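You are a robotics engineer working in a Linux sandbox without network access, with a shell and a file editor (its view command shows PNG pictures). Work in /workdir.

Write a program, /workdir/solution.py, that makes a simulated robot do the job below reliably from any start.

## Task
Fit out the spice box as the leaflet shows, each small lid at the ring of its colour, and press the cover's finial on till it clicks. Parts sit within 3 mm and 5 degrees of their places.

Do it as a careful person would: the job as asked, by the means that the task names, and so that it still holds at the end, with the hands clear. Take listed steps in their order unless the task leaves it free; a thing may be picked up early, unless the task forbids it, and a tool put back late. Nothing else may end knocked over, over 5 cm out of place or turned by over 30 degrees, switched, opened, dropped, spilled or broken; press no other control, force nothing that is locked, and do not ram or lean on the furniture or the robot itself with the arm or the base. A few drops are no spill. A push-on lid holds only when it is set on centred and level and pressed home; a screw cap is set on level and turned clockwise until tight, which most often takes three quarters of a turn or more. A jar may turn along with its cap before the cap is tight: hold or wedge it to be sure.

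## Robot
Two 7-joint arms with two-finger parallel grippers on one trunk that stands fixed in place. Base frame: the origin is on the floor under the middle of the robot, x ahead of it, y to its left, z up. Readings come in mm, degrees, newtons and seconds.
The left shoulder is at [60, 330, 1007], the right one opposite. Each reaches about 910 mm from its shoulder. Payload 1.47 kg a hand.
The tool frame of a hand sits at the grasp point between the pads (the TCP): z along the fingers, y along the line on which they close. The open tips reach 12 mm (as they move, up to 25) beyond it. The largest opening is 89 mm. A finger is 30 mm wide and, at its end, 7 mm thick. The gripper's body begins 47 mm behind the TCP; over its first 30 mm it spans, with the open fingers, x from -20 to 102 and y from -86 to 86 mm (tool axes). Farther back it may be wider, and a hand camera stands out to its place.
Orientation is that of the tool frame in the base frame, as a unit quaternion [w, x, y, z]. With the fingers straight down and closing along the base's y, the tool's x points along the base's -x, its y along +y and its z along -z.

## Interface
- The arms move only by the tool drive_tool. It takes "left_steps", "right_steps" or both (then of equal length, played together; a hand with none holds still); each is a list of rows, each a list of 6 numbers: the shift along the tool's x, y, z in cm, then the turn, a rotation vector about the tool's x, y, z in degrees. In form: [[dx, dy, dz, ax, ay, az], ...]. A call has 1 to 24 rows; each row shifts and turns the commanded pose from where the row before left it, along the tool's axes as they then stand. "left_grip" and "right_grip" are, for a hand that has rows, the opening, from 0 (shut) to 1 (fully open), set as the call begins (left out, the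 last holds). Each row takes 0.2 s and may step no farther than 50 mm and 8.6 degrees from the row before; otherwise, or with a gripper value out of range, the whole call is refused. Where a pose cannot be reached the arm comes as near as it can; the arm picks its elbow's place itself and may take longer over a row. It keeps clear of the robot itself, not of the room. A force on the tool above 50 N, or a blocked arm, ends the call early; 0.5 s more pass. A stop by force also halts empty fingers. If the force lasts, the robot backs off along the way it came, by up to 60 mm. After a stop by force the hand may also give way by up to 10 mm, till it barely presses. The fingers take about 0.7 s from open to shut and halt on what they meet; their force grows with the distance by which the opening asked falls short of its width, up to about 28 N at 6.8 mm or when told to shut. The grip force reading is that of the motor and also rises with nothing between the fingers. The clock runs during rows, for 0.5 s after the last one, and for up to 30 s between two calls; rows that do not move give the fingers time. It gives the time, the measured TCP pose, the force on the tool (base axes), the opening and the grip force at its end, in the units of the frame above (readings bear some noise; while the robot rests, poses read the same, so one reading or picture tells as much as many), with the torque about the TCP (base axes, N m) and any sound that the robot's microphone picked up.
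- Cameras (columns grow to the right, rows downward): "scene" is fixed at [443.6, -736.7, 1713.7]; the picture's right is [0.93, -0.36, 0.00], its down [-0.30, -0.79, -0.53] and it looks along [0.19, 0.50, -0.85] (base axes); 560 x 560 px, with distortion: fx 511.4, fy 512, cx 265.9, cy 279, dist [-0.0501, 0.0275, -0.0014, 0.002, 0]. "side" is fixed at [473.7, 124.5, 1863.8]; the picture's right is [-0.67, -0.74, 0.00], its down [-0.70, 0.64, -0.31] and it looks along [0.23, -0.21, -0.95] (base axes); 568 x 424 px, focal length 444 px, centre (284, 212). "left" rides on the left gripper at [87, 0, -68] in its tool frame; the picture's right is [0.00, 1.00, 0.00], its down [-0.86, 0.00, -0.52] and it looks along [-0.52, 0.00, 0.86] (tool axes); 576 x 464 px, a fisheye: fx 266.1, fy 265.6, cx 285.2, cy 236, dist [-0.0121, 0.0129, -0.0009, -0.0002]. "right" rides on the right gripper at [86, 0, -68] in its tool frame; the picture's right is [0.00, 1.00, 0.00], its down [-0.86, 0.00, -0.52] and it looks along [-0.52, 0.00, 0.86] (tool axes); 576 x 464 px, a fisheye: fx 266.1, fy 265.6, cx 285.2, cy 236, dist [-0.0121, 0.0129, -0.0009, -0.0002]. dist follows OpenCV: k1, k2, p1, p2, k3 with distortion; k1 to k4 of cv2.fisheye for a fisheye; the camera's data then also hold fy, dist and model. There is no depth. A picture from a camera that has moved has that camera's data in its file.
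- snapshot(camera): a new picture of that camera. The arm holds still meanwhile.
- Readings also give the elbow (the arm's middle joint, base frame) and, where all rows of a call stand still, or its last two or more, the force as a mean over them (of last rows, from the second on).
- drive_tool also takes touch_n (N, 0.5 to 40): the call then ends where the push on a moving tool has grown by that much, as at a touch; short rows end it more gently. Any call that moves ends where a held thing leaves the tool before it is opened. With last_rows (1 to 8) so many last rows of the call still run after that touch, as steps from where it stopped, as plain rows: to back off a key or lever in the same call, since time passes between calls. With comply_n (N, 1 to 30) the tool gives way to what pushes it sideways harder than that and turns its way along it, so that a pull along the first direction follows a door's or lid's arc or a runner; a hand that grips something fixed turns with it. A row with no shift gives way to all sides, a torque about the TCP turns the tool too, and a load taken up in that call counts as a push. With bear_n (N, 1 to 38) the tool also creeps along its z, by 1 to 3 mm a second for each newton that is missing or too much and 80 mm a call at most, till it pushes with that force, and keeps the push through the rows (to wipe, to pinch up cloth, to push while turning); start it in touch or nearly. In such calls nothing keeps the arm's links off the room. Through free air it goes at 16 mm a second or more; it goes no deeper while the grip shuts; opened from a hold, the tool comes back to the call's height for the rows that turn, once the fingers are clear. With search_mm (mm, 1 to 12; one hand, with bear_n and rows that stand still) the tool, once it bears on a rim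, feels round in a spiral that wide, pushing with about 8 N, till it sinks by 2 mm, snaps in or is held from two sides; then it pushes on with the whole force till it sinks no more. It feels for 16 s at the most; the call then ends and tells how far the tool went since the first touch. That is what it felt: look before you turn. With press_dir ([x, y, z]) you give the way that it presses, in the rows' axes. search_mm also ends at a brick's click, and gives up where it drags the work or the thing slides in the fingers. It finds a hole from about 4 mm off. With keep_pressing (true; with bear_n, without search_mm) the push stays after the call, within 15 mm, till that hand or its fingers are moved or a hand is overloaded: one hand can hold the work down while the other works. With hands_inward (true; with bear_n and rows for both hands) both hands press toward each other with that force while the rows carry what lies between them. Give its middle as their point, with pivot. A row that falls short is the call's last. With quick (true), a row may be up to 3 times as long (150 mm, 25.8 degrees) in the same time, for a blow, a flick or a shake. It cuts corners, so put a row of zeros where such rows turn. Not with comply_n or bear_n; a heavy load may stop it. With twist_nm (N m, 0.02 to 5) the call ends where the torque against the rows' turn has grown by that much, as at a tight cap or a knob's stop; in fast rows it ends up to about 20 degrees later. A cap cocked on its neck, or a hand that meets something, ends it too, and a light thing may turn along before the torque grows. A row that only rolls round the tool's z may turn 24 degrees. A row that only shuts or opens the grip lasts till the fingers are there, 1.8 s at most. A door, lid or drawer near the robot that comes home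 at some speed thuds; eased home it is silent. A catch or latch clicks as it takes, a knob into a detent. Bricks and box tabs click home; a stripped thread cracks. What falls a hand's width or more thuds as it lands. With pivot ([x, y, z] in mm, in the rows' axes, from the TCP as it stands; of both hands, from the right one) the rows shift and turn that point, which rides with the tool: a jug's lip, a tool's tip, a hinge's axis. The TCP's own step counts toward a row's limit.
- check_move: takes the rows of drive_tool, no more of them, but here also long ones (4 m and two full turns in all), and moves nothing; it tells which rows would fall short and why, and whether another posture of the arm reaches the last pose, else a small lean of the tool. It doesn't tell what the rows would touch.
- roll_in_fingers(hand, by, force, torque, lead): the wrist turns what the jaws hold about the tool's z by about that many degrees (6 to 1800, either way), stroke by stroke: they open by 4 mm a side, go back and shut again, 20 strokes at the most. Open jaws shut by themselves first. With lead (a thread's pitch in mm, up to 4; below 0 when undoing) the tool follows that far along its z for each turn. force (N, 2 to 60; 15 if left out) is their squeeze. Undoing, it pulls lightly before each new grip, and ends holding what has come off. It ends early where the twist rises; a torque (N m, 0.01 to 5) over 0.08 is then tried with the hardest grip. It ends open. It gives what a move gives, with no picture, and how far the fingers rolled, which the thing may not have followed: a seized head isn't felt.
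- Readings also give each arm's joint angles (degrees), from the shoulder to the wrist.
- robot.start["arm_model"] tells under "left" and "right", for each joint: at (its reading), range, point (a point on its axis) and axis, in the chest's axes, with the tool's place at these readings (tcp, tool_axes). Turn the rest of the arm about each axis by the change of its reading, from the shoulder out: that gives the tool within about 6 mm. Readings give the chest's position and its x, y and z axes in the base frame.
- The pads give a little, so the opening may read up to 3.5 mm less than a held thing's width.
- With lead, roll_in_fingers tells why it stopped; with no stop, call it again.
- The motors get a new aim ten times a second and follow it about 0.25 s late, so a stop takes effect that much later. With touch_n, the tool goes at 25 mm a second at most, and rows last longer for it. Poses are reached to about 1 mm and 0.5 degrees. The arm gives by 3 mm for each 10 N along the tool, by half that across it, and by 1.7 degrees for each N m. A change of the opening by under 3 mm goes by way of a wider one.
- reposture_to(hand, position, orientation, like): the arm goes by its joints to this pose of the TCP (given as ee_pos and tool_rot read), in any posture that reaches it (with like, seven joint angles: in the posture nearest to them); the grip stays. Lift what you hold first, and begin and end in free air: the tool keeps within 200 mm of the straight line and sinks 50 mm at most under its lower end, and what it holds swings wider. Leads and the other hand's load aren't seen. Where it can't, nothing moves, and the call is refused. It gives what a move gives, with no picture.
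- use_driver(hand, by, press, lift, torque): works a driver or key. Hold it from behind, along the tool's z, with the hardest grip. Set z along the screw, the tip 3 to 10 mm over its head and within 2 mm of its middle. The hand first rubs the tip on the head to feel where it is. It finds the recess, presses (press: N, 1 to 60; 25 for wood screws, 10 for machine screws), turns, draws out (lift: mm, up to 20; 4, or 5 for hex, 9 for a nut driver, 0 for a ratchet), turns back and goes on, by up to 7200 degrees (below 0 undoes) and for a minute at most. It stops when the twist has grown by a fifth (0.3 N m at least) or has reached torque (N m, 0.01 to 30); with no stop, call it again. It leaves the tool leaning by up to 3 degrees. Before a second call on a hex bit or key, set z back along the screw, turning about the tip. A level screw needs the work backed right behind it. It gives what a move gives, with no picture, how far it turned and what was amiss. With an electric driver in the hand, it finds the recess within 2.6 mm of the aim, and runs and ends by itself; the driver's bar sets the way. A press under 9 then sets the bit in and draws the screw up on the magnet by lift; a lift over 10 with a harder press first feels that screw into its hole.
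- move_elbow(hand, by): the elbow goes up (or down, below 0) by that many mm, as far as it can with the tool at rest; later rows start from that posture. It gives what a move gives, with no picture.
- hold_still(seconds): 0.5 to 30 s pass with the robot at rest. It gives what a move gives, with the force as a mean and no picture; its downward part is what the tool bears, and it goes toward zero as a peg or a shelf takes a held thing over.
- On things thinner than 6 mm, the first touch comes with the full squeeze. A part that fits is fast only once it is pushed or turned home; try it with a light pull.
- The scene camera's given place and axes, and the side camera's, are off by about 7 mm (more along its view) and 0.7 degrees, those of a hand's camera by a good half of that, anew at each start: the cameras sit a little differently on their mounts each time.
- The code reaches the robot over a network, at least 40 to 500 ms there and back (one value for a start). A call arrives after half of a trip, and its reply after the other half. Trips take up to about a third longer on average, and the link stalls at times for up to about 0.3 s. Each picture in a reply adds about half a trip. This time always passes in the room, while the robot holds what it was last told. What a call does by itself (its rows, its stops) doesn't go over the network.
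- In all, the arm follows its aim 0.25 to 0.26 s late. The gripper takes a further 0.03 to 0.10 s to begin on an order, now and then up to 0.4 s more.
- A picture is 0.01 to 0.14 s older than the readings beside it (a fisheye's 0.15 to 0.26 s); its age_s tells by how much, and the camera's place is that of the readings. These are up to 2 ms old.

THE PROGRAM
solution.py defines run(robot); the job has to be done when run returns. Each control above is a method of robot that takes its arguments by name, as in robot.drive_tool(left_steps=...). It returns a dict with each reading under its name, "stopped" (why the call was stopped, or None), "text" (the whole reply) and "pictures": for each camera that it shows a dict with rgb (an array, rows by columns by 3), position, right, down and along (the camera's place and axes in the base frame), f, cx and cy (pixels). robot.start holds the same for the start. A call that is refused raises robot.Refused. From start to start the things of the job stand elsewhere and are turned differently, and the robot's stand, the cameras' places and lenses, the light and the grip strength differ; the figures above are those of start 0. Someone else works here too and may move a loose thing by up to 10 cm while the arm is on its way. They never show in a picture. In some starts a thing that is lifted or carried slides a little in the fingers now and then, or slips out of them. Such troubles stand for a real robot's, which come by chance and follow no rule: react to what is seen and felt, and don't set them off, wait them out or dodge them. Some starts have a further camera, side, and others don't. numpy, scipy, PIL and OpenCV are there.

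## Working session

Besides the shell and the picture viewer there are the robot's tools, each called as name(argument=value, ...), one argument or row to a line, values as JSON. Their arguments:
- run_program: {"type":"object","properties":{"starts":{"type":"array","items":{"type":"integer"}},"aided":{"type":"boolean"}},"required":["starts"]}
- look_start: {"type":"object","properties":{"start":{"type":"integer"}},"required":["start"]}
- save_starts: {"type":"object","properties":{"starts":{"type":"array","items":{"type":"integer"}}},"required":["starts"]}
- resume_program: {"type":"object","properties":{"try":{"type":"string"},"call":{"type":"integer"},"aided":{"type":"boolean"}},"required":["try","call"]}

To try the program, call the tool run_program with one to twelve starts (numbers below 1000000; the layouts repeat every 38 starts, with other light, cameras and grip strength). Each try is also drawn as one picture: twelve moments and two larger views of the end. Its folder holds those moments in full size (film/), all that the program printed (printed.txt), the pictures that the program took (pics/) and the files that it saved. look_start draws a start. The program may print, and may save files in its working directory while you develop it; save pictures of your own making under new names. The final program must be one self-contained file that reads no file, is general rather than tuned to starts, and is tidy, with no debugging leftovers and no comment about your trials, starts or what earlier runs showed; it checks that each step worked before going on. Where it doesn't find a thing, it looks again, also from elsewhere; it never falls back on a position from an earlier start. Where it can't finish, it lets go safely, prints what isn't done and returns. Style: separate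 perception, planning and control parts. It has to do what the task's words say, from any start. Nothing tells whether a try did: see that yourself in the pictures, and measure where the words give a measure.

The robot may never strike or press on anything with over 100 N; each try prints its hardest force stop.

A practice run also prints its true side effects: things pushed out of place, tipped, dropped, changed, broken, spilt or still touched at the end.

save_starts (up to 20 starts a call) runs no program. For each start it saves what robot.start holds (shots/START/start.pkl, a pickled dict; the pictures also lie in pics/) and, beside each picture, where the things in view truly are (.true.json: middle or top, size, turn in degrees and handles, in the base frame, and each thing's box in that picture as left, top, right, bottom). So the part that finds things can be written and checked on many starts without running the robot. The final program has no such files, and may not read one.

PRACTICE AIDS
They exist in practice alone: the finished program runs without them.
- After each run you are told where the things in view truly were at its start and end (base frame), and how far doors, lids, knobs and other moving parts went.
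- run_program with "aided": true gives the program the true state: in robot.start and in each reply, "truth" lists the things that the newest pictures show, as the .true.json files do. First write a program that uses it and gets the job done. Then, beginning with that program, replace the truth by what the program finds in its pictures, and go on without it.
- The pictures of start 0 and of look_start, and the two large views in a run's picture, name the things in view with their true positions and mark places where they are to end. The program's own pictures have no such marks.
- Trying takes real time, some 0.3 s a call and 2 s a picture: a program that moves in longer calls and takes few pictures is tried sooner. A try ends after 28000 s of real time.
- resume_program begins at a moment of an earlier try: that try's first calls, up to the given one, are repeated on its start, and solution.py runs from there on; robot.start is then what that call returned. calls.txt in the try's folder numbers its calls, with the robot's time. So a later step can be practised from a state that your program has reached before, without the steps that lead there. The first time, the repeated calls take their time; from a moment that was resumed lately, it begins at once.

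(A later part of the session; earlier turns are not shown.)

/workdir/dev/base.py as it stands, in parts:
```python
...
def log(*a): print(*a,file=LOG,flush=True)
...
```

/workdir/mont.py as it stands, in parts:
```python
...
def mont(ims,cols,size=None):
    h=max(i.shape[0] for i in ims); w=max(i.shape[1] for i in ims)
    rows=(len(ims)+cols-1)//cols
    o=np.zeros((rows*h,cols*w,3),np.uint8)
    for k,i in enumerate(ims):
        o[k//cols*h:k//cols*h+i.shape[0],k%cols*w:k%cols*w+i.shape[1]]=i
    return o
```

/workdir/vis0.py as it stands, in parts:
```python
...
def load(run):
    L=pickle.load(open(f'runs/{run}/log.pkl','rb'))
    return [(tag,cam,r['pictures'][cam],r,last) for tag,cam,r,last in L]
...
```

View /workdir/start0/pics/000_scene.png

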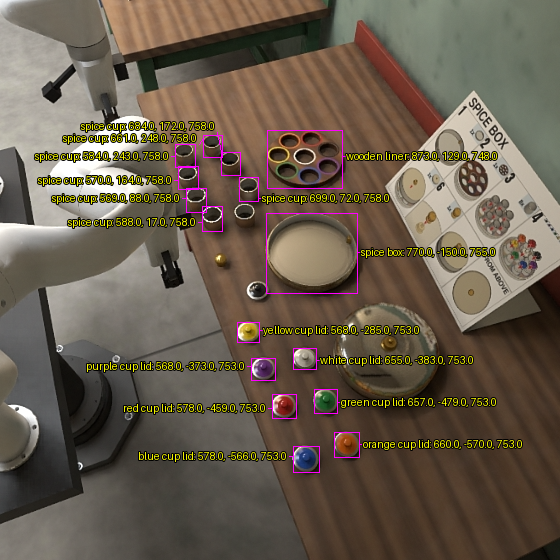

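View /workdir/start0/pics/000_side.png

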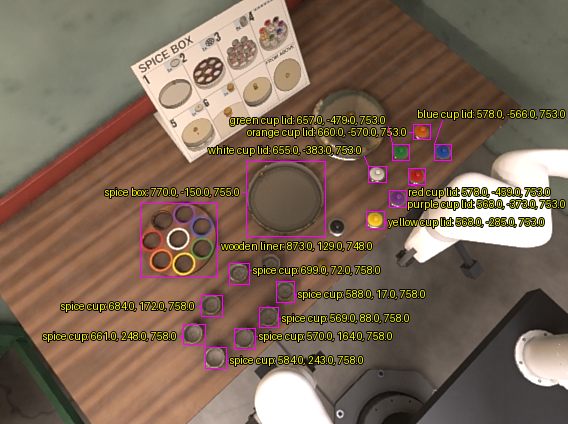

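```bash
cd /workdir; ls shots/0 shots/0/pics; python3 -c "
import json;d=json.load(open('shots/0/pics/'+[f for f in __import__('os').listdir('shots/0/pics') if 'true' in f][0]));print(json.dumps(d)[:2500])"; cat runs/006_start0/log.txt | head -70; ls runs/006_start0/pics runs/005_start0/pics; cat mont.py crop.py
```

```text
shots/0:
pics
start.pkl

shots/0/pics:
000_left.json
000_left.png
000_left.true.json
000_right.json
000_right.png
000_right.true.json
000_scene.json
000_scene.png
000_scene.true.json
000_side.json
000_side.png
000_side.true.json
{"time_s": 0.0, "things": [{"name": "spice box", "centre": [770.0, -150.0, 755.0], "size": [209.0, 209.0, 30.0], "yaw": -90.0, "tilt": 0, "foot_top_z": [740.0, 770.0], "box": [246, 161, 325, 236]}, {"name": "wooden liner", "centre": [873.0, 129.0, 748.0], "size": [194.0, 193.0, 16.0], "yaw": -64.0, "tilt": 0, "foot_top_z": [740.0, 756.0], "box": [140, 203, 217, 277]}, {"name": "spice cup", "centre": [584.0, 243.0, 758.0], "size": [46.0, 46.0, 36.0], "yaw": -67.0, "tilt": 0, "foot_top_z": [740.0, 776.0], "box": [205, 347, 226, 368]}, {"name": "white cup lid", "centre": [655.0, -383.0, 753.0], "size": [47.0, 47.0, 26.0], "yaw": -85.0, "tilt": 0, "foot_top_z": [740.0, 765.0], "box": [368, 166, 386, 182]}, {"name": "spice cup", "centre": [570.0, 164.0, 758.0], "size": [46.0, 46.0, 36.0], "yaw": -79.0, "tilt": 0, "foot_top_z": [740.0, 776.0], "box": [234, 328, 255, 349]}, {"name": "red cup lid", "centre": [578.0, -459.0, 753.0], "size": [47.0, 47.0, 26.0], "yaw": -105.0, "tilt": 0, "foot_top_z": [740.0, 765.0], "box": [408, 168, 425, 184]}, {"name": "spice cup", "centre": [569.0, 88.0, 758.0], "size": [46.0, 46.0, 36.0], "yaw": -95.0, "tilt": 0, "foot_top_z": [740.0, 776.0], "box": [259, 307, 278, 327]}, {"name": "orange cup lid",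 "centre": [660.0, -570.0, 753.0], "size": [47.0, 47.0, 26.0], "yaw": -93.0, "tilt": 0, "foot_top_z": [740.0, 765.0], "box": [413, 124, 430, 139]}, {"name": "spice cup", "centre": [588.0, 17.0, 758.0], "size": [46.0, 46.0, 36.0], "yaw": -87.0, "tilt": 0, "foot_top_z": [740.0, 776.0], "box": [276, 281, 294, 302]}, {"name": "yellow cup lid", "centre": [568.0, -285.0, 753.0], "size": [47.0, 47.0, 26.0], "yaw": -93.0, "tilt": 0, "foot_top_z": [740.0, 765.0], "box": [366, 211, 384, 228]}, {"name": "spice cup", "centre": [661.0, 248.0, 758.0], "size": [46.0, 46.0, 36.0], "yaw": -91.0, "tilt": 0, "foot_top_z": [740.0, 776.0], "box": [183, 324, 205, 344]}, {"name": "green cup lid", "centre": [657.0, -479.0, 753.0], "size": [47.0, 47.0, 26.0], "yaw": -80.0, "tilt": 0, "foot_top_z": [740.0, 765.0], "box": [392, 144, 409, 160]}, {"name": "spice cup", "centre": [684.0, 172.0, 758.0], "size": [46.0, 46.0, 36.0], "yaw": -112.0, "tilt": 0, "foot_top_z": [740.0, 776.0], "box": [201, 295, 222, 316]}, {"name": "blue cup lid", "centre": [578.0, -566.0, 753.0], "size": [47.0, 47.0, 26.0], "yaw": -62.0, "tilt": 0, "foot_top_z": [740.0, 765.0], "box": [434, 144, 451, 160]}, {"name": "spice cup", "centre": [699.0, 72.0, 758.0], "size": [46.0, 46.0, 36.0], "y
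3.9 rep l [ 560.  300. 1000.] e[-0.3 -0.2  0. ] [ 0.4 -0.  -0. ] F[-0.3, 0.0, -0.2] M[0.01, 0.03, 0.02] o88.8/0.0 q[  1 -15   3 142  -5  18   8]  
7.5 rep r [ 560. -330.  980.] e[0.3 0.1 0.3] [ 0.  -0.2 -0.1] F[-0.8, 0.0, -0.4] M[-0.03, 0.0, 0.02] o88.9/0.0 q[  5 -13  -5 144  -4  14   3]  
9.2 go r [ 652.6 -477.9  901.7] e[ 0.9 -0.4 -0.2] [ 0.1  0.  -0.1] F[-0.7, 0.8, -0.1] M[-0.02, 0.01, 0.0] o34.5/0.1 q[ -9  16  -3 128  17  -4 -14]  
10.8 go r [ 652.6 -477.9  811.7] e[-0.7 -1.6 -1.6] [-0. -0. -0.] F[-0.3, 0.2, -0.3] M[0.02, 0.0, 0.01] o34.5/0.0 q[-19  30   8 127  15 -17 -15]  
12.8 go r [ 652.6 -477.9  781.7] e[-0.  -1.1 -0.1] [-0. -0. -0.] F[0.0, 0.6, -0.6] M[0.0, 0.01, -0.03] o34.5/0.1 q[-20  35   9 126  14 -21 -15]  
13.8 grip r [ 652.6 -477.9  781.7] e[ 0.7 -1.1 -0.1] [ 0.   0.  -0.2] F[-0.3, 0.0, 0.0] M[0.04, 0.0, 0.02] o14.5/27.6 q[-19  35   9 126  14 -21 -15]  
16.3 go r [ 652.6 -477.9  901.7] e[-0.3 -1.2 -0. ] [-0. -0. -0.] F[-0.3, 0.1, -0.2] M[0.02, -0.01, 0.0] o14.5/27.9 q[ -9  16  -3 128  17  -4 -14]  
18.9 go r [ 595.5 -150.  1028.7] e[-0.3 -1.1 -0.4] [-0.1  0.1  0.1] F[-0.1, -0.3, 0.2] M[0.01, -0.05, 0.01] o14.5/28.0 q[ 60  -6 -39 126 -41  25  52]  
22.2 go l [600. -28. 908.] e[-1.1  0.2  0.5] [-0.   0.1 -0.1] F[0.5, -0.7, -0.6] M[-0.01, 0.01, -0.02] o88.8/0.1 q[  46   51  -43  102  122  105 -136]  
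23.6 go l [ 600. -108.  908.] e[0.4 1.  1.7] [-0.1  0.2 -0.1] F[-0.7, 0.5, 0.2] M[0.01, 0.01, -0.01] o88.8/0.1 q[  50   53  -39   96  128   96 -133]  
24.9 go l [600. -28. 873.] e[-0.3 -1.   0.4] [-0.   0.2 -0. ] F[0.6, -0.5, -0.9] M[0.01, -0.05, -0.04] o88.8/0.1 q[  45   56  -41  100  124  106 -138]  
26.2 go l [ 600. -108.  873.] e[-0.5  0.1  2.2] [-0.1  0.2 -0.1] F[0.0, -0.9, 0.2] M[0.04, 0.04, -0.03] o88.8/0.0 q[  49   57  -37   94  129   97 -135]  
28.3 go l [600.  12. 873.] e[-0.4 -0.8  0.8] [-0.   0.1 -0.1] F[-0.4, -1.0, -0.9] M[0.05, -0.01, -0.01] o88.8/0.0 q[  42   55  -42  102  121  110 -139]  
30.6 go r [ 652.6 -477.9  901.7] e[ 2.4  1.7 -0.1] [-0.  -0.   0.3] F[0.7, 0.5, -0.3] M[-0.01, 0.03, -0.02] o14.5/27.6 q[ -9  16  -2 127  18  -4 -16]  
32.2 go r [ 652.6 -477.9  789.7] e[ 0.2 -1.   2.7] [-0.1 -0.3  0.1] F[1.0, 0.3, 2.6] M[0.0, -0.02, 0.01] o0.0/19.3 q[-20  33  10 127  15 -20 -16]  
33.4 go r [ 652.6 -477.9  790.7] e[ 1.  -1.6  0. ] [-0.1 -0.2  0.1] F[0.1, -0.8, -0.4] M[0.01, -0.08, 0.02] o0.0/20.1 q[-20  33  10 126  15 -20 -16] stopped in row 3 (right hand): the held thing left the tool; the commanded pose is now the 
34.5 grip r [ 652.6 -477.9  790.7] e[ 1.2 -1.4  0.9] [-0.1 -0.3  0.1] F[0.4, -0.1, -0.5] M[0.04, 0.02, 0.01] o34.8/0.0 q[-20  33  10 126  15 -20 -16]  
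35.9 go r [ 652.6 -477.9  931.7] e[-2.6 -2.6  1.1] [-0.1 -0.4  0.1] F[0.6, -0.2, 1.0] M[0.01, -0.01, 0.02] o34.8/0.1 q[ -5  12  -7 128  16   0 -14]  
39.1 go r [585.2  15.2 911.3] e[ 1.9 -0.7  0.3] [-0.2 -0.6 -0.1] F[-0.4, 0.9, 0.6] M[0.02, -0.01, 0.0] o70.1/0.1 q[ 36  18  -2 124   2  -2  -2]  
40.4 go r [585.2  15.2 861.9] e[ 2.5  9.6 -0. ] [ 3.2 -1.2  0.9] F[-0.2, 1.2, -0.7] M[-0.01, -0.01, -0.03] o70.5/0.1 q[ 27  26   7 124   0 -13  -1] stopped in row 5 (left hand): the force on the tool passed its limit at 50 N (the readings 
41.3 go r [585.2  15.2 862.3] e[3.8 7.4 0. ] [ 3.1 -1.2  0.8] F[-0.8, -1.6, 1.4] M[0.06, -0.04, 0.0] o70.0/0.6 q[ 27  26   7 124   0 -12  -1] stopped in row 1 (right hand): the force on the tool changed by as much as was asked (hand 
42.6 grip r [585.2  15.2 862.3] e[ 2.7  8.4 -0.5] [ 3.1 -1.2  0.8] F[0.4, 0.9, -0.1] M[0.02, 0.02, 0.0] o0.0/20.6 q[ 27  26   7 124   0 -13  -1]  
44.5 go r [585.2  15.2 911.3] e[3.  5.8 0.3] [ 3.1 -1.2  0.8] F[0.4, 0.1, 0.3] M[0.02, 0.03, 0.02] o0.0/20.5 q[ 24  19   9 124   0  -6  -1]  
47.2 go r [ 596.7 -150.  1027.3] e[ 1.  -0.2 -9.8] [ 2.9 -1.5  1.1] F[0.1, 0.1, -0.7] M[-0.01, 0.04, 0.01] o0.0/20.0 q[ 66  -5 -47 129 -43  19  54]  
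48.0 go l [600. -18. 888.] e[ -3.5   8.6 -27.2] [-1.   0.5 -0.4] F[0.2, -0.6, 0.0] M[-0.02, 0.0, -0.03] o88.8/0.1 q[  41   57  -39  101  122  108 -140]  
50.1 go l [600. -98. 888.] e[ -4.6  10.  -24.4] [-1.   0.5 -0.5] F[-0.4, -0.8, 0.0] M[-0.01, 0.05, -0.01] o88.8/0.1 q[  47   57  -36   96  128  100 -137]  
51.4 go l [600. -18. 848.] e[ -3.    5.8 -18.2] [ 0.5 -0.  -0.5] F[0.4, -4.7, 14.7] M[1.29, 0.08, 0.02] o88.8/0.1 q[  41   61  -39   98  124  108 -141]  
52.7 go l [600. -98. 848.] e[ -3.9   8.6 -26.5] [-0.9  0.5 -0.5] F[0.4, 0.9, -1.0] M[-0.01, 0.01, 0.02] o88.8/0.1 q[  45   63  -34   92  130  100 -139]  
54.0 go l [600.  22. 848.] e[ -2.6   8.8 -25.9] [-1.   0.5 -0.4] F[-0.2, -1.2, 0.6] M[0.04, 0.01, 0.01] o88.8/0.0 q[  37   63  -40   99  122  113 -143]  
56.5 go r [585.2  15.2 911.3] e[ 1.7  6.9 -0.6] [ 3.2 -1.3  0.6] F[0.7, 0.1, -0.5] M[0.01, 0.01, 0.0] o0.0/20.3 q[ 27  19   8 125   7  -6  -7]  
58.1 go r [585.2  15.2 799.3] e[ 9.4 12.2 10. ] [ 3.9 -1.4  0.6] F[2.9, 0.3, 13.0] M[0.18, 0.62, 0.01] o0.0/20.4 q[ 25  35  10 122   6 -20  -8]  
59.4 go r [585.2  15.2 809.4] e[10. 13.  0.] [ 4.4 -1.   0.6] F[0.7, -0.8, 1.8] M[0.05, 0.11, 0.02] o0.0/20.3 q[ 24  35  11 121   5 -19  -7] stopped in row 4 (right hand): the force on the tool changed by as much as was asked (hand 
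60.8 grip r [585.2  15.2 809.4] e[18.8  5.8  2.4] [ 4.4 -1.3 -0.2] F[12.5, -4.3, 1.9] M[0.1, 0.33, 0.0] o68.4/0.0 q[ 23  35  11 121   5 -19  -7]  
62.9 go r [585.2  15.2 941.3] e[ 6.1  4.7 -0.4] [ 4.1 -1.3  0.6] F[0.5, -0.2, 0.6] M[0.01, -0.01, -0.02] o69.9/0.1 q[ 22  16  12 124   6  -2  -6]  
64.1 go r [570.8 -94.3 897. ] e[ 7.6  8.9 -8.8] [ 4.2 -1.5  0.8] F[-0.4, 0.4, -0.2] M[0.0, -0.06, -0.06] o55.1/0.1 q[ 13  12  13 132   9   3  -8]  
65.6 go r [570.8 -94.3 807. ] e[ 9.4 15.9 -7.6] [ 4.1 -1.4  0.8] F[-0.8, -0.2, -0.9] M[-0.02, 0.01, 0.01] o55.1/0.2 q[ 16  26  10 131   7 -10  -8]  
66.9 go r [570.8 -94.3 796.5] e[11.  15.9 -0. ] [ 4.3 -1.6  0.8] F[0.4, -0.3, 0.8] M[0.01, -0.05, 0.02] o55.1/0.0 q[ 16  26  11 131   7 -10  -8] stopped in row 2 (right hand): the force on the tool changed by as much as was asked; the  
68.1 grip r [570.8 -94.3 796.5] e[10.6 15.8 -0.3] [ 4.3 -1.6  0.8] F[0.3, 0.2, 0.1] M[-0.02, 0.0, 0.0] o0.0/22.4 q[ 16  26  11 131   7 -10  -8]  
70.5 go r [570.8 -94.3 897. ] e[ 8.9  8.4 -0.6] [ 4.3 -1.6  0.8] F[-0.3, -0.7, 0.2] M[-0.03, 0.01, 0.02] o0.0/23.0 q[ 11  11  14 132   8   4  -8]  
72.0 go r [ 600.6 -150.  1029. ] e[ 7.4 -2.7 -5.2] [ 4.2 -1.1  0.7] F[-0.9, 0.1, -0.1] M[0.01, 0.03, 0.01] o0.0/22.8 q[ 17  -1   2 120 -12  30  28]  
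73.3 go l [600. -28. 913.] e[ -4.2  12.9 -30. ] [-0.9 -0.5 -0.5] F[0.3, 0.1, 0.2] M[0.01, 0.0, 0.0] o88.9/0.0 q[  43   54  -41  102  122  107 -139]  
74.7 go l [ 600. -108.  913.] e[ -4.6  11.7 -29.9] [-0.9 -0.6 -0.6] F[0.4, -0.3, -0.4] M[-0.04, 0.01, -0.03] o88.9/0.1 q[  48   55  -37   96  128   99 -136]  
75.9 go l [600. -28. 868.] e[ -4.2  11.  -29. ] [-0.9 -0.6 -0.6] F[-0.2, 0.0, -0.4] M[0.03, -0.01, -0.01] o88.9/0.2 q[  42   60  -39   99  125  108 -142]  
77.3 go l [ 600. -108.  868.] e[ -3.7  11.2 -30.4] [-0.9 -0.6 -0.6] F[-0.8, -0.1, 0.4] M[0.01, -0.02, 0.0] o88.9/0.0 q[  46   61  -35   93  130  100 -139]  
78.6 go l [600.  12. 868.] e[ -3.9   9.6 -29.6] [-1.  -0.6 -0.5] F[0.1, 0.0, -0.7] M[0.05, 0.03, 0.03] o88.9/0.1 q[  39   60  -40  100  122  112 -143]  
80.1 go r [570.8 -94.3 897. ] e[ 8.4  8.2 -0.6] [ 4.1 -1.4  0.5] F[-0.2, 0.6, 0.6] M[0.05, -0.04, 0.01] o0.0/22.7 q[ 13  11  13 132   8   5  -8]  
81.7 go r [570.8 -94.3 785. ] e[11.6 16.8  1.9] [ 4.2 -1.5  0.7] F[-0.1, 0.4, 0.3] M[0.02, -0.02, -0.03] o0.0/22.7 q[ 16  28  10 130   6 -11  -7]  
83.5 go r [570.8 -94.3 774. ] e[12.5 17.5 -0. ] [ 4.2 -1.5  0.7] F[0.6, 1.1, 1.6] M[-0.03, -0.03, 0.0] o0.0/22.6 q[ 16  30  10 130   6 -13  -7]  
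84.6 grip r [570.8 -94.3 774. ] e[12.  16.7 -0.3] [ 4.1 -1.5  0.5] F[0.0, -0.8, 0.0] M[0.01, 0.02, 0.0] o54.2/0.0 q[ 17  30  10 130   6 -13  -7]  
86.2 go r [570.8 -94.3 927. ] e[ 8.   5.  -1.7] [ 4.1 -1.5  0.5] F[0.9, -0.3, -0.1] M[0.02, 0.02, 0.0] o54.2/0.1 q[ 11   7  14 131   8   9  -8]  
89.1 go r [ 809.4 -431.2  941.2] e[ 10.7   5.6 -21.6] [ 4.4 -1.3  0.6] F[0.5, -0.3, -0.4] M[0.01, -0.02, -0.03] o54.2/0.1 q[-7 40 -1 82 11 22 -8]  
90.6 go r [ 809.4 -431.2  851.2] e[ 13.9  14.5 -20.8] [ 4.3 -1.4  0.5] F[0.3, 0.1, 0.4] M[0.01, -0.02, 0.0] o54.2/0.1 q[-7 49  1 83 12 12 -9]  
92.2 go r [ 809.4 -431.2  819.3] e[14.2 13.8 -0. ] [ 4.4 -1.3  0.4] F[-0.1, -0.6, 0.0] M[0.03, 0.01, 0.02] o54.8/0.5 q[-7 51  1 82 12 12 -9] stopped in row 3 (right hand): the force on the tool changed by as much as was asked; the  
93.5 grip r [ 809.4 -431.2  819.3] e[15.2 15.4  3.7] [ 4.1 -1.6  0.4] F[1.5, -0.9, 2.6] M[0.0, -0.03, 0.0] o0.2/22.1 q[-7 50  1 82 12 11 -9]  
94.6 go r [ 809.4 -431.2  834.6] e[14.4 14.6  0. ] [ 4.1 -1.7  0.4] F[-0.1, -0.1, 2.0] M[-0.01, 0.06, 0.03] o0.2/23.0 q[-7 49  1 83 12 12 -8] stopped in row 3 (right hand): the held thing left the tool; the commanded pose is now the 
97.7 go r [ 597.9 -150.  1029.2] e[ 7.2 -3.3 10.3] [ 4.4 -1.6  0.5] F[0.3, -0.3, 0.8] M[0.03, 0.01, 0.04] o0.2/22.5 q[ 32  -4 -13 124 -20  25  36]  
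98.7 go l [600.  62. 893.] e[ -4.2  11.1 -31.2] [-1.  -0.6 -0.5] F[-0.8, 0.0, -0.1] M[0.02, 0.0, -0.02] o88.9/0.0 q[  35   57  -43  102  116  116 -143]  
100.0 go l [600. -18. 893.] e[ -2.9  12.8 -29.3] [-0.9 -0.6 -0.6] F[0.3, -0.1, 0.1] M[-0.01, -0.02, -0.02] o88.9/0.0 q[  42   57  -40  101  122  109 -140]  
101.5 go l [600.   52.6 822.4] e[ 6.5 -1.3 -1.3] [-2.1 -3.7 -1.4] F[-0.5, 0.8, -0.6] M[-0.03, -0.02, -0.02] o88.9/0.1 q[  34   65  -40   95  121  116 -146] stopped in row 3 (left hand): the arm was blocked (hand on something outside); the command 
102.8 go l [600. -18. 813.] e[9.4 2.2 7.3] [-2.1 -4.5 -1.1] F[-0.2, -0.5, 0.2] M[0.0, 0.05, 0.02] o88.9/0.1 q[  39   65  -38   92  126  109 -145]  
104.1 go l [600. 102. 813.] e[12.1 -6.1  8.3] [-2.5 -5.2 -2. ] F[0.1, 0.7, -0.2] M[0.0, 0.03, -0.02] o88.9/0.1 q[  29   68  -42   93  119  121 -148]  
107.5 go r [ 809.4 -431.2  941.2] e[13.7  7.3 -4.6] [ 4.3 -1.6  0.5] F[-0.5, 0.2, 0.6] M[0.03, -0.02, 0.01] o0.2/22.9 q[ -1  40  -8  80  19  25 -12]  
109.2 go r [ 809.4 -431.2  829.2] e[16.2 15.5 -2.6] [ 4.3 -1.8  0.5] F[0.3, -0.5, -1.0] M[-0.01, 0.01, 0.0] o0.2/22.5 q[ -3  50  -3  81  21  13 -15]  
111.0 go r [ 809.4 -431.2  818.2] e[16.2 15.9  0.3] [ 4.3 -2.   0.5] F[1.4, 0.3, 3.2] M[-0.01, -0.05, -0.01] o0.2/22.5 q[ -3  51  -3  81  22  12 -16]  
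112.1 grip r [ 809.4 -431.2  818.2] e[16.6 15.7  0.5] [ 4.3 -1.8  0.6] F[-0.2, -0.7, 3.4] M[-0.12, -0.03, 0.08] o55.4/0.4 q[ -3  51  -3  81  21  12 -15]  
114.2 go r [ 809.4 -431.2  971.2] e[13.1  4.4 -7. ] [ 4.4 -1.5  0.6] F[-0.6, -0.5, 0.7] M[0.0, 0.02, 0.04] o55.4/0.2 q[ -2  38  -8  78  18  28 -11]  
runs/005_start0/pics:
000_left.json
000_left.png
000_right.json
000_right.png
000_scene.json
000_scene.png
000_side.json
000_side.png
005_left.json
005_left.png
011_left.json
011_left.png
013_left.json
013_left.png
015_left.json
015_left.png
018_left.json
018_left.png
020_left.json
020_left.png
022_left.json
022_left.png
025_left.json
025_left.png
027_left.json
027_left.png
031_right.json
031_right.png
033_right.json
033_right.png
036_right.json
036_right.png
038_right.json
038_right.png
041_right.json
041_right.png
043_right.json
043_right.png
045_right.json
045_right.png
048_right.json
048_right.png
050_right.json
050_right.png
052_right.json
052_right.png
055_right.json
055_right.png
057_right.json
057_right.png
061_right.json
061_right.png
068_right.json
068_right.png
075_right.json
075_right.png
083_right.json
083_right.png
090_right.json
090_right.png
097_right.json
097_right.png
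105_right.json
105_right.png

runs/006_start0/pics:
000_left.json
000_left.png
000_right.json
000_right.png
000_scene.json
000_scene.png
000_side.json
000_side.png
004_side.json
004_side.png
007_right.json
007_right.png
011_right.json
011_right.png
013_right.json
013_right.png
018_left.json
018_left.png
022_left.json
022_left.png
033_right.json
033_right.png
037_right.json
037_right.png
039_right.json
039_right.png
044_left.json
044_left.png
048_left.json
048_left.png
059_right.json
059_right.png
062_right.json
062_right.png
065_right.json
065_right.png
069_left.json
069_left.png
073_left.json
073_left.png
084_right.json
084_right.png
087_right.json
087_right.png
090_right.json
090_right.png
095_left.json
095_left.png
098_left.json
098_left.png
import cv2,numpy as np,sys
def mont(ims,cols,size=None):
    h=max(i.shape[0] for i in ims); w=max(i.shape[1] for i in ims)
    rows=(len(ims)+cols-1)//cols
    o=np.zeros((rows*h,cols*w,3),np.uint8)
    for k,i in enumerate(ims):
        o[k//cols*h:k//cols*h+i.shape[0],k%cols*w:k%cols*w+i.shape[1]]=i
    return o
import sys,cv2
# crop.py in out x0 y0 x1 y1 scale
a=sys.argv
im=cv2.imread(a[1]); x0,y0,x1,y1=map(int,a[3:7]); s=float(a[7])
cv2.imwrite(a[2],cv2.resize(im[y0:y1,x0:x1],None,fx=s,fy=s,interpolation=cv2.INTER_CUBIC))
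```

```bash
cd /workdir; python3 -c "
import cv2
from mont import mont
ims=[cv2.imread(f) for f in ['runs/006_start0/pics/007_right.png','runs/006_start0/pics/011_right.png','runs/006_start0/pics/013_right.png','runs/006_start0/pics/018_left.png','runs/006_start0/pics/033_right.png','runs/006_start0/pics/084_right.png']]
cv2.imwrite('v/a.png',mont(ims,3))
ims=[cv2.imread('runs/005_start0/pics/%s.png'%f) for f in ['005_left','011_left','025_left','061_right','075_right','097_right']]
cv2.imwrite('v/b.png',mont(ims,3))
"; cat runs/005_start0/solution.py | tail -50
```

```text
        b.note(robot.reposture_to(hand=h,position=[560,y,980],orientation=R2q(tool(0,35))))
        cmd[h]=(np.array([560,y,980.]),tool(0,35))
    def go(h,p,R=None,still=2,grip=None,mm=40,**kw):
        p=np.array(p,float); R=cmd[h][1] if R is None else R
        rows=b.rows(*cmd[h],[(p,R)],mm)+[[0]*6]*still
        for i in range(0,len(rows),24): r=b.drive(h,rows[i:i+24],grip,**kw)
        cmd[h]=(p,R); p1,R1=b.pose(h)
        print(f"{r['clock']:.1f} go {h} {p.round(1)} err {(p1-p).round(1)} {np.degrees(Rot.from_matrix(R1@R.T).as_rotvec()).round(2)} F {r[h+'_force']} open {r[h+'_opening']} q {r[h+'_joint angles']} stop {r['stopped']}")
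    def look(h,x,y,z,tag,tilt=35,az=0):
        R=tool(azim(h,(x,y))+az,tilt)
        go(h,np.array([x,y,z])-R@np.array([87,0,-68]),R)
        b.snap(h,tag)
    look('left',800,130,950,'cal')
    for i in range(3): go('left',cmd['left'][0],still=0)
    look('left',850,130,900,'cal')
    look('left',780,170,900,'cal',tilt=55)
    look('left',810,50,930,'cal',tilt=35,az=50)
    look('left',810,220,930,'cal',tilt=35,az=-45)
    look('left',800,130,900,'cal',tilt=15)
    look('left',650,130,920,'cups')
    look('left',620,210,920,'cups')
    look('left',720,-50,920,'box',tilt=45)
    go('left',[560,250,980],tool(0,35))
    look('right',770,-150,950,'box')
    look('right',830,-150,900,'box',tilt=30)
    look('right',700,-230,920,'box',tilt=45,az=40)
    look('right',700,-60,920,'box',tilt=35,az=-45)
    look('right',600,-100,890,'finial')
    look('right',600,-200,890,'finial',az=40)
    look('right',600,-330,890,'lids')
    look('right',620,-460,890,'lids')
    look('right',640,-560,890,'lids',az=50)
    look('right',700,-430,900,'cover',tilt=45)
    look('right',820,-430,950,'cover')
    look('right',700,-580,880,'cover',tilt=40,az=40)
    # finger length by touching the table
    go('right',[700,-560,900],tool(-20,20))
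    R=tool(-20,0)
    for tilt,g in ((0,1.0),(0,0.55),(0,0.25),(0,0.0),(35,0.55),(35,0.15),(45,0.55)):
        R=tool(-30,tilt)
        go('right',[640,-680,820],R,grip=g,still=3)
        b.snap('right',f'fing{tilt}_{g}')
        go('right',[640,-680,775],R)
        go('right',[640,-680,745],R,still=0,mm=2,touch_n=3)
        print('TOUCH',tilt,g,b.last['right_opening'],b.pose('right')[0],b.last['right_force'])
        if g==1.0: print(b.last['text'])
        b.drive('right',[[0]*6]*3); print('   rest',b.pose('right')[0],b.last['right_force'])
        cmd['right']=(b.pose('right')[0],R)
        go('right',[640,-680,820],R)
    b.save()
```

View /workdir/v/a.png

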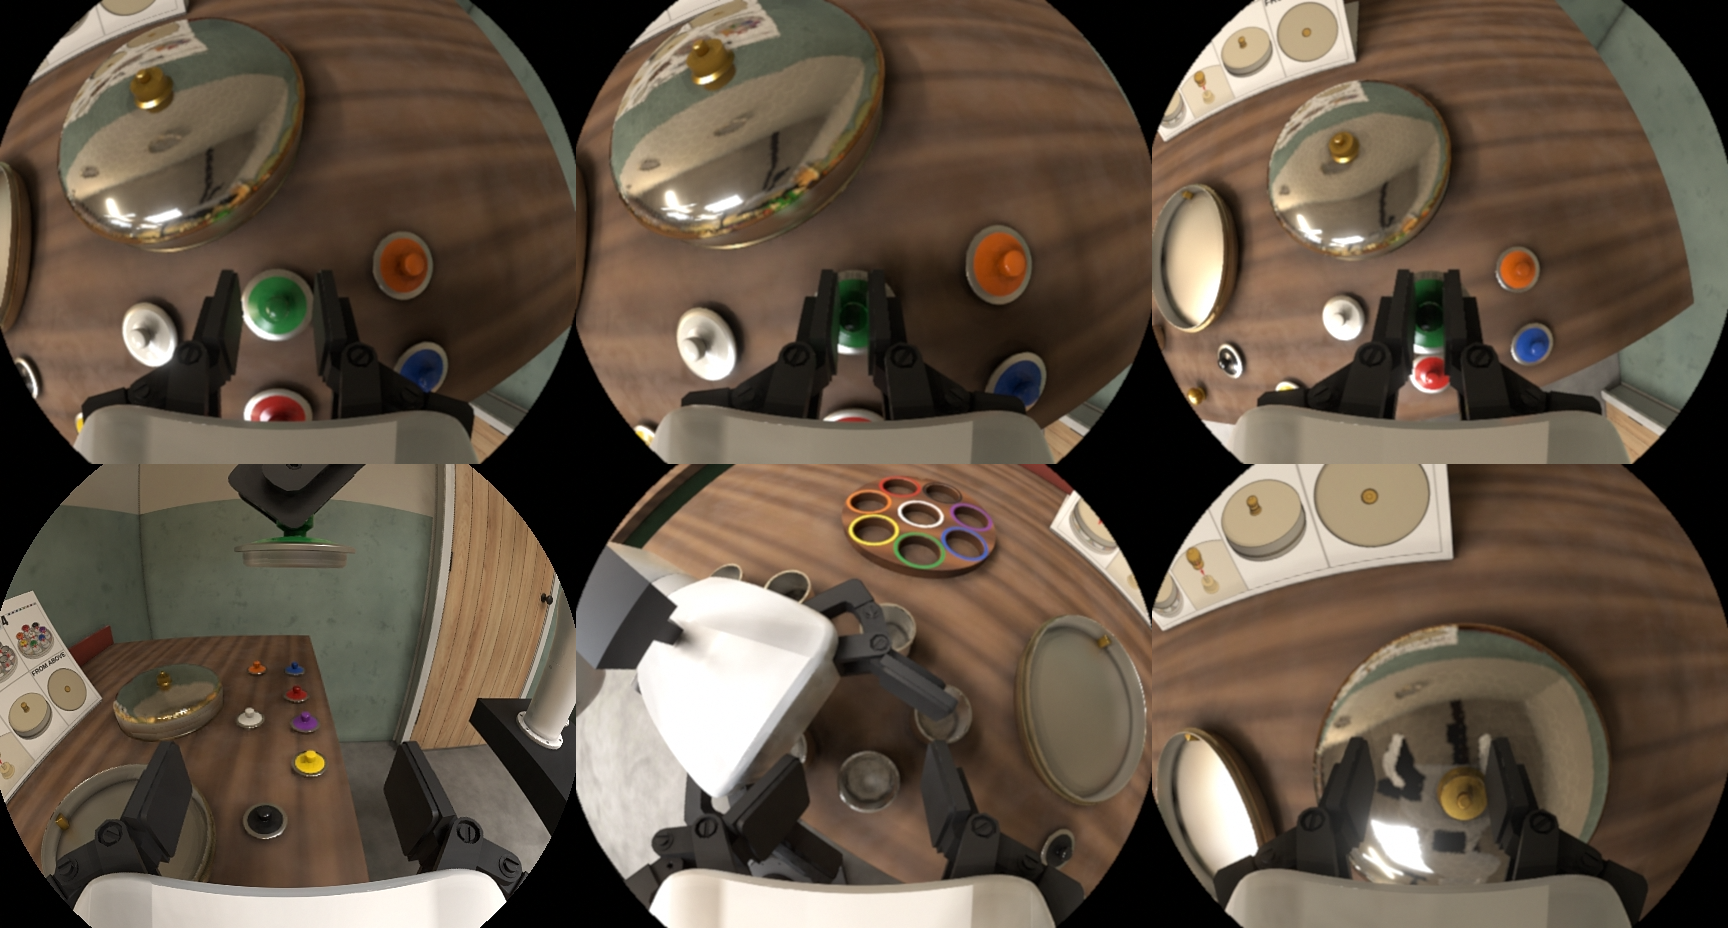

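View /workdir/v/b.png

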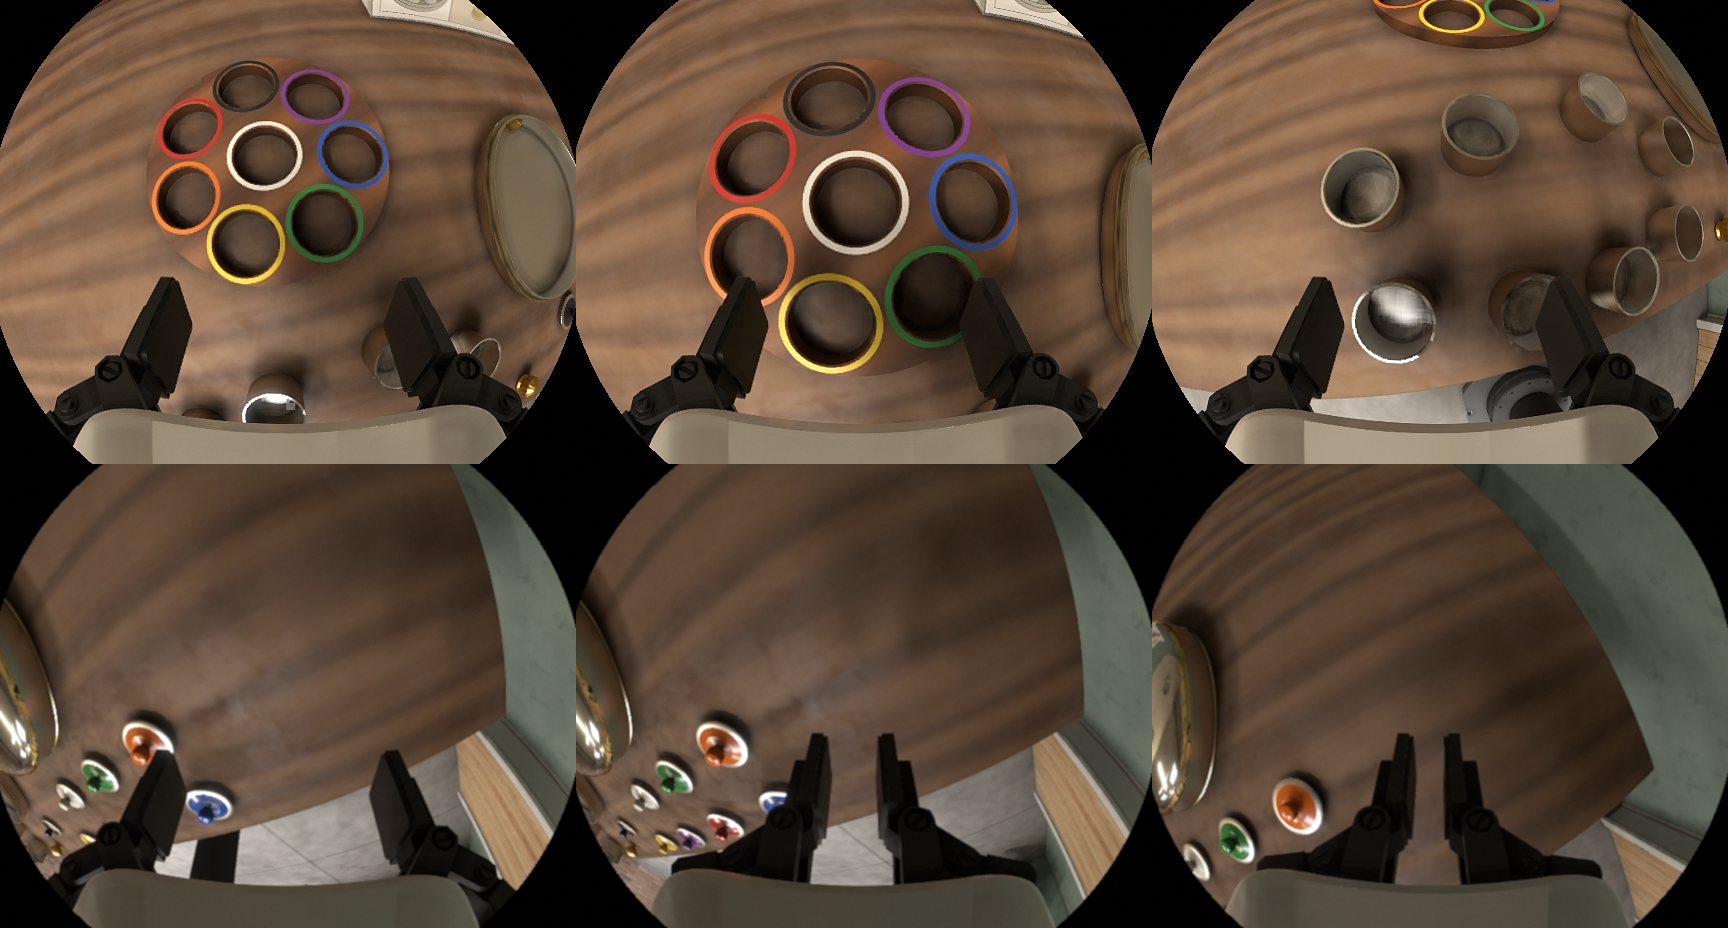

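```bash
cd /workdir; python3 -c "
import pickle
d=pickle.load(open('shots/0/start.pkl','rb')); print([k for k in d]); print(d['pictures']['left'].keys())
for s in (0,5,9,20):
    d=pickle.load(open(f'shots/{s}/start.pkl','rb')); print([ (k,d[k]) for k in d if 'chest' in k or 'ee_pos' in k])
l=pickle.load(open('runs/006_start0/log.pkl','rb')); print(l[3][3].keys()); print(l[3][3]['text'])
print(set(x[3]['stopped'] for x in l))
"; head -5 runs/006_start0/calls.txt | cut -c1-300; cat runs/006_start0/pics/007_right.json
```

```text
['stopped', 'text', 'clock', 'left_ee_pos', 'left_tool_rot', 'left_force', 'left_moment', 'left_opening', 'left_grip_force', 'left_joint angles', 'left_elbow', 'right_ee_pos', 'right_tool_rot', 'right_force', 'right_moment', 'right_opening', 'right_grip_force', 'right_joint angles', 'right_elbow', 'chest position', 'chest axes', 'pictures', 'arm_model']
dict_keys(['position', 'right', 'down', 'along', 'f', 'cx', 'cy', 'fy', 'dist', 'model', 'age_s', 'rgb'])
[('left_ee_pos', [435.3, 157.7, 1008.4]), ('right_ee_pos', [450.4, -222.6, 999.8]), ('chest position', [-0.0, -0.0, 1007.0]), ('chest axes', [[1.0, -0.0004, 0.0], [0.0004, 1.0, 0.0], [0.0, 0.0, 1.0]])]
[('left_ee_pos', [410.9, 212.7, 1063.3]), ('right_ee_pos', [419.1, -196.3, 1080.8]), ('chest position', [-0.1, -0.1, 1007.0]), ('chest axes', [[1.0, -0.0004, 0.0], [0.0004, 1.0, 0.0], [0.0, 0.0, 1.0]])]
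[('left_ee_pos', [433.3, 162.7, 1029.7]), ('right_ee_pos', [550.2, -284.0, 1000.3]), ('chest position', [-0.1, -0.1, 1007.1]), ('chest axes', [[1.0, -0.0004, 0.0], [0.0004, 1.0, 0.0], [0.0, 0.0, 1.0]])]
[('left_ee_pos', [430.3, 170.1, 1006.3]), ('right_ee_pos', [618.0, -227.1, 978.7]), ('chest position', [0.0, 0.1, 1007.0]), ('chest axes', [[1.0, -0.0004, 0.0], [0.0004, 1.0, 0.0], [0.0, 0.0, 1.0]])]
dict_keys(['stopped', 'text', 'clock', 'left_ee_pos', 'left_tool_rot', 'left_force', 'left_mean force', 'left_moment', 'left_opening', 'left_grip_force', 'left_joint angles', 'left_elbow', 'right_ee_pos', 'right_tool_rot', 'right_force', 'right_mean force', 'right_moment', 'right_opening', 'right_grip_force', 'right_joint angles', 'right_elbow', "right joints allow a turn about the tool's z of", 'chest position', 'chest axes', 'truth', 'pictures'])
clock: 16.3
left_ee_pos: [559.7, 300.1, 1000.0]
left_tool_rot: [0.001, 0.954, -0.001, 0.3]
left_force: [-0.2, -0.1, 0.2]
left_mean force: [0.1, 0.25, 0.09]
left_moment: [0.01, -0.02, -0.02]
left_opening: 88.8
left_grip_force: 0.1
left_joint angles: [1.1, -14.5, 2.5, 141.6, -4.2, 18.2, 7.1]
left_elbow: [35.1, 330.6, 1306.6]
right_ee_pos: [652.3, -479.1, 901.7]
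right_tool_rot: [0.042, 0.933, -0.115, 0.34]
right_force: [-0.3, 0.1, -0.2]
right_mean force: [0.3, -0.06, -0.15]
right_moment: [0.02, -0.01, 0.0]
right_opening: 14.5
right_grip_force: 27.9
right_joint angles: [-8.8, 16.0, -2.8, 127.8, 16.7, -3.9, -14.2]
right_elbow: [189.6, -354.2, 1275.6]
right joints allow a turn about the tool's z of: [230.0, -230.0]
chest position: [-0.0, -0.0, 1007.0]
chest axes: [[1.0, 0.0, 0.0], [0.0, 1.0, 0.0], [0.0, 0.0, 1.0]]
{None, 'stopped in row 3 (right hand): the held thing left the tool; the commanded pose is now the measured one', 'stopped in row 5 (left hand): the force on the tool passed its limit at 50 N (the readings are from after the stop); the commanded pose is now the measured one'}
1 3.9 s reposture_to
2 7.5 s reposture_to
3 7.5 s snapshot
4 9.2 s drive_tool
5 10.8 s drive_tool
{"position": [673.1, -486.1, 918.2], "right": [-0.2451, -0.9695, -0.0002], "down": [-0.958, 0.2422, -0.1534], "along": [0.1488, -0.0374, -0.9882], "f": 266.1, "cx": 285.2, "cy": 236.0, "fy": 265.6, "dist": [-0.0121, 0.0129, -0.0009, -0.0002], "model": "fisheye", "age_s": 0.172}
```

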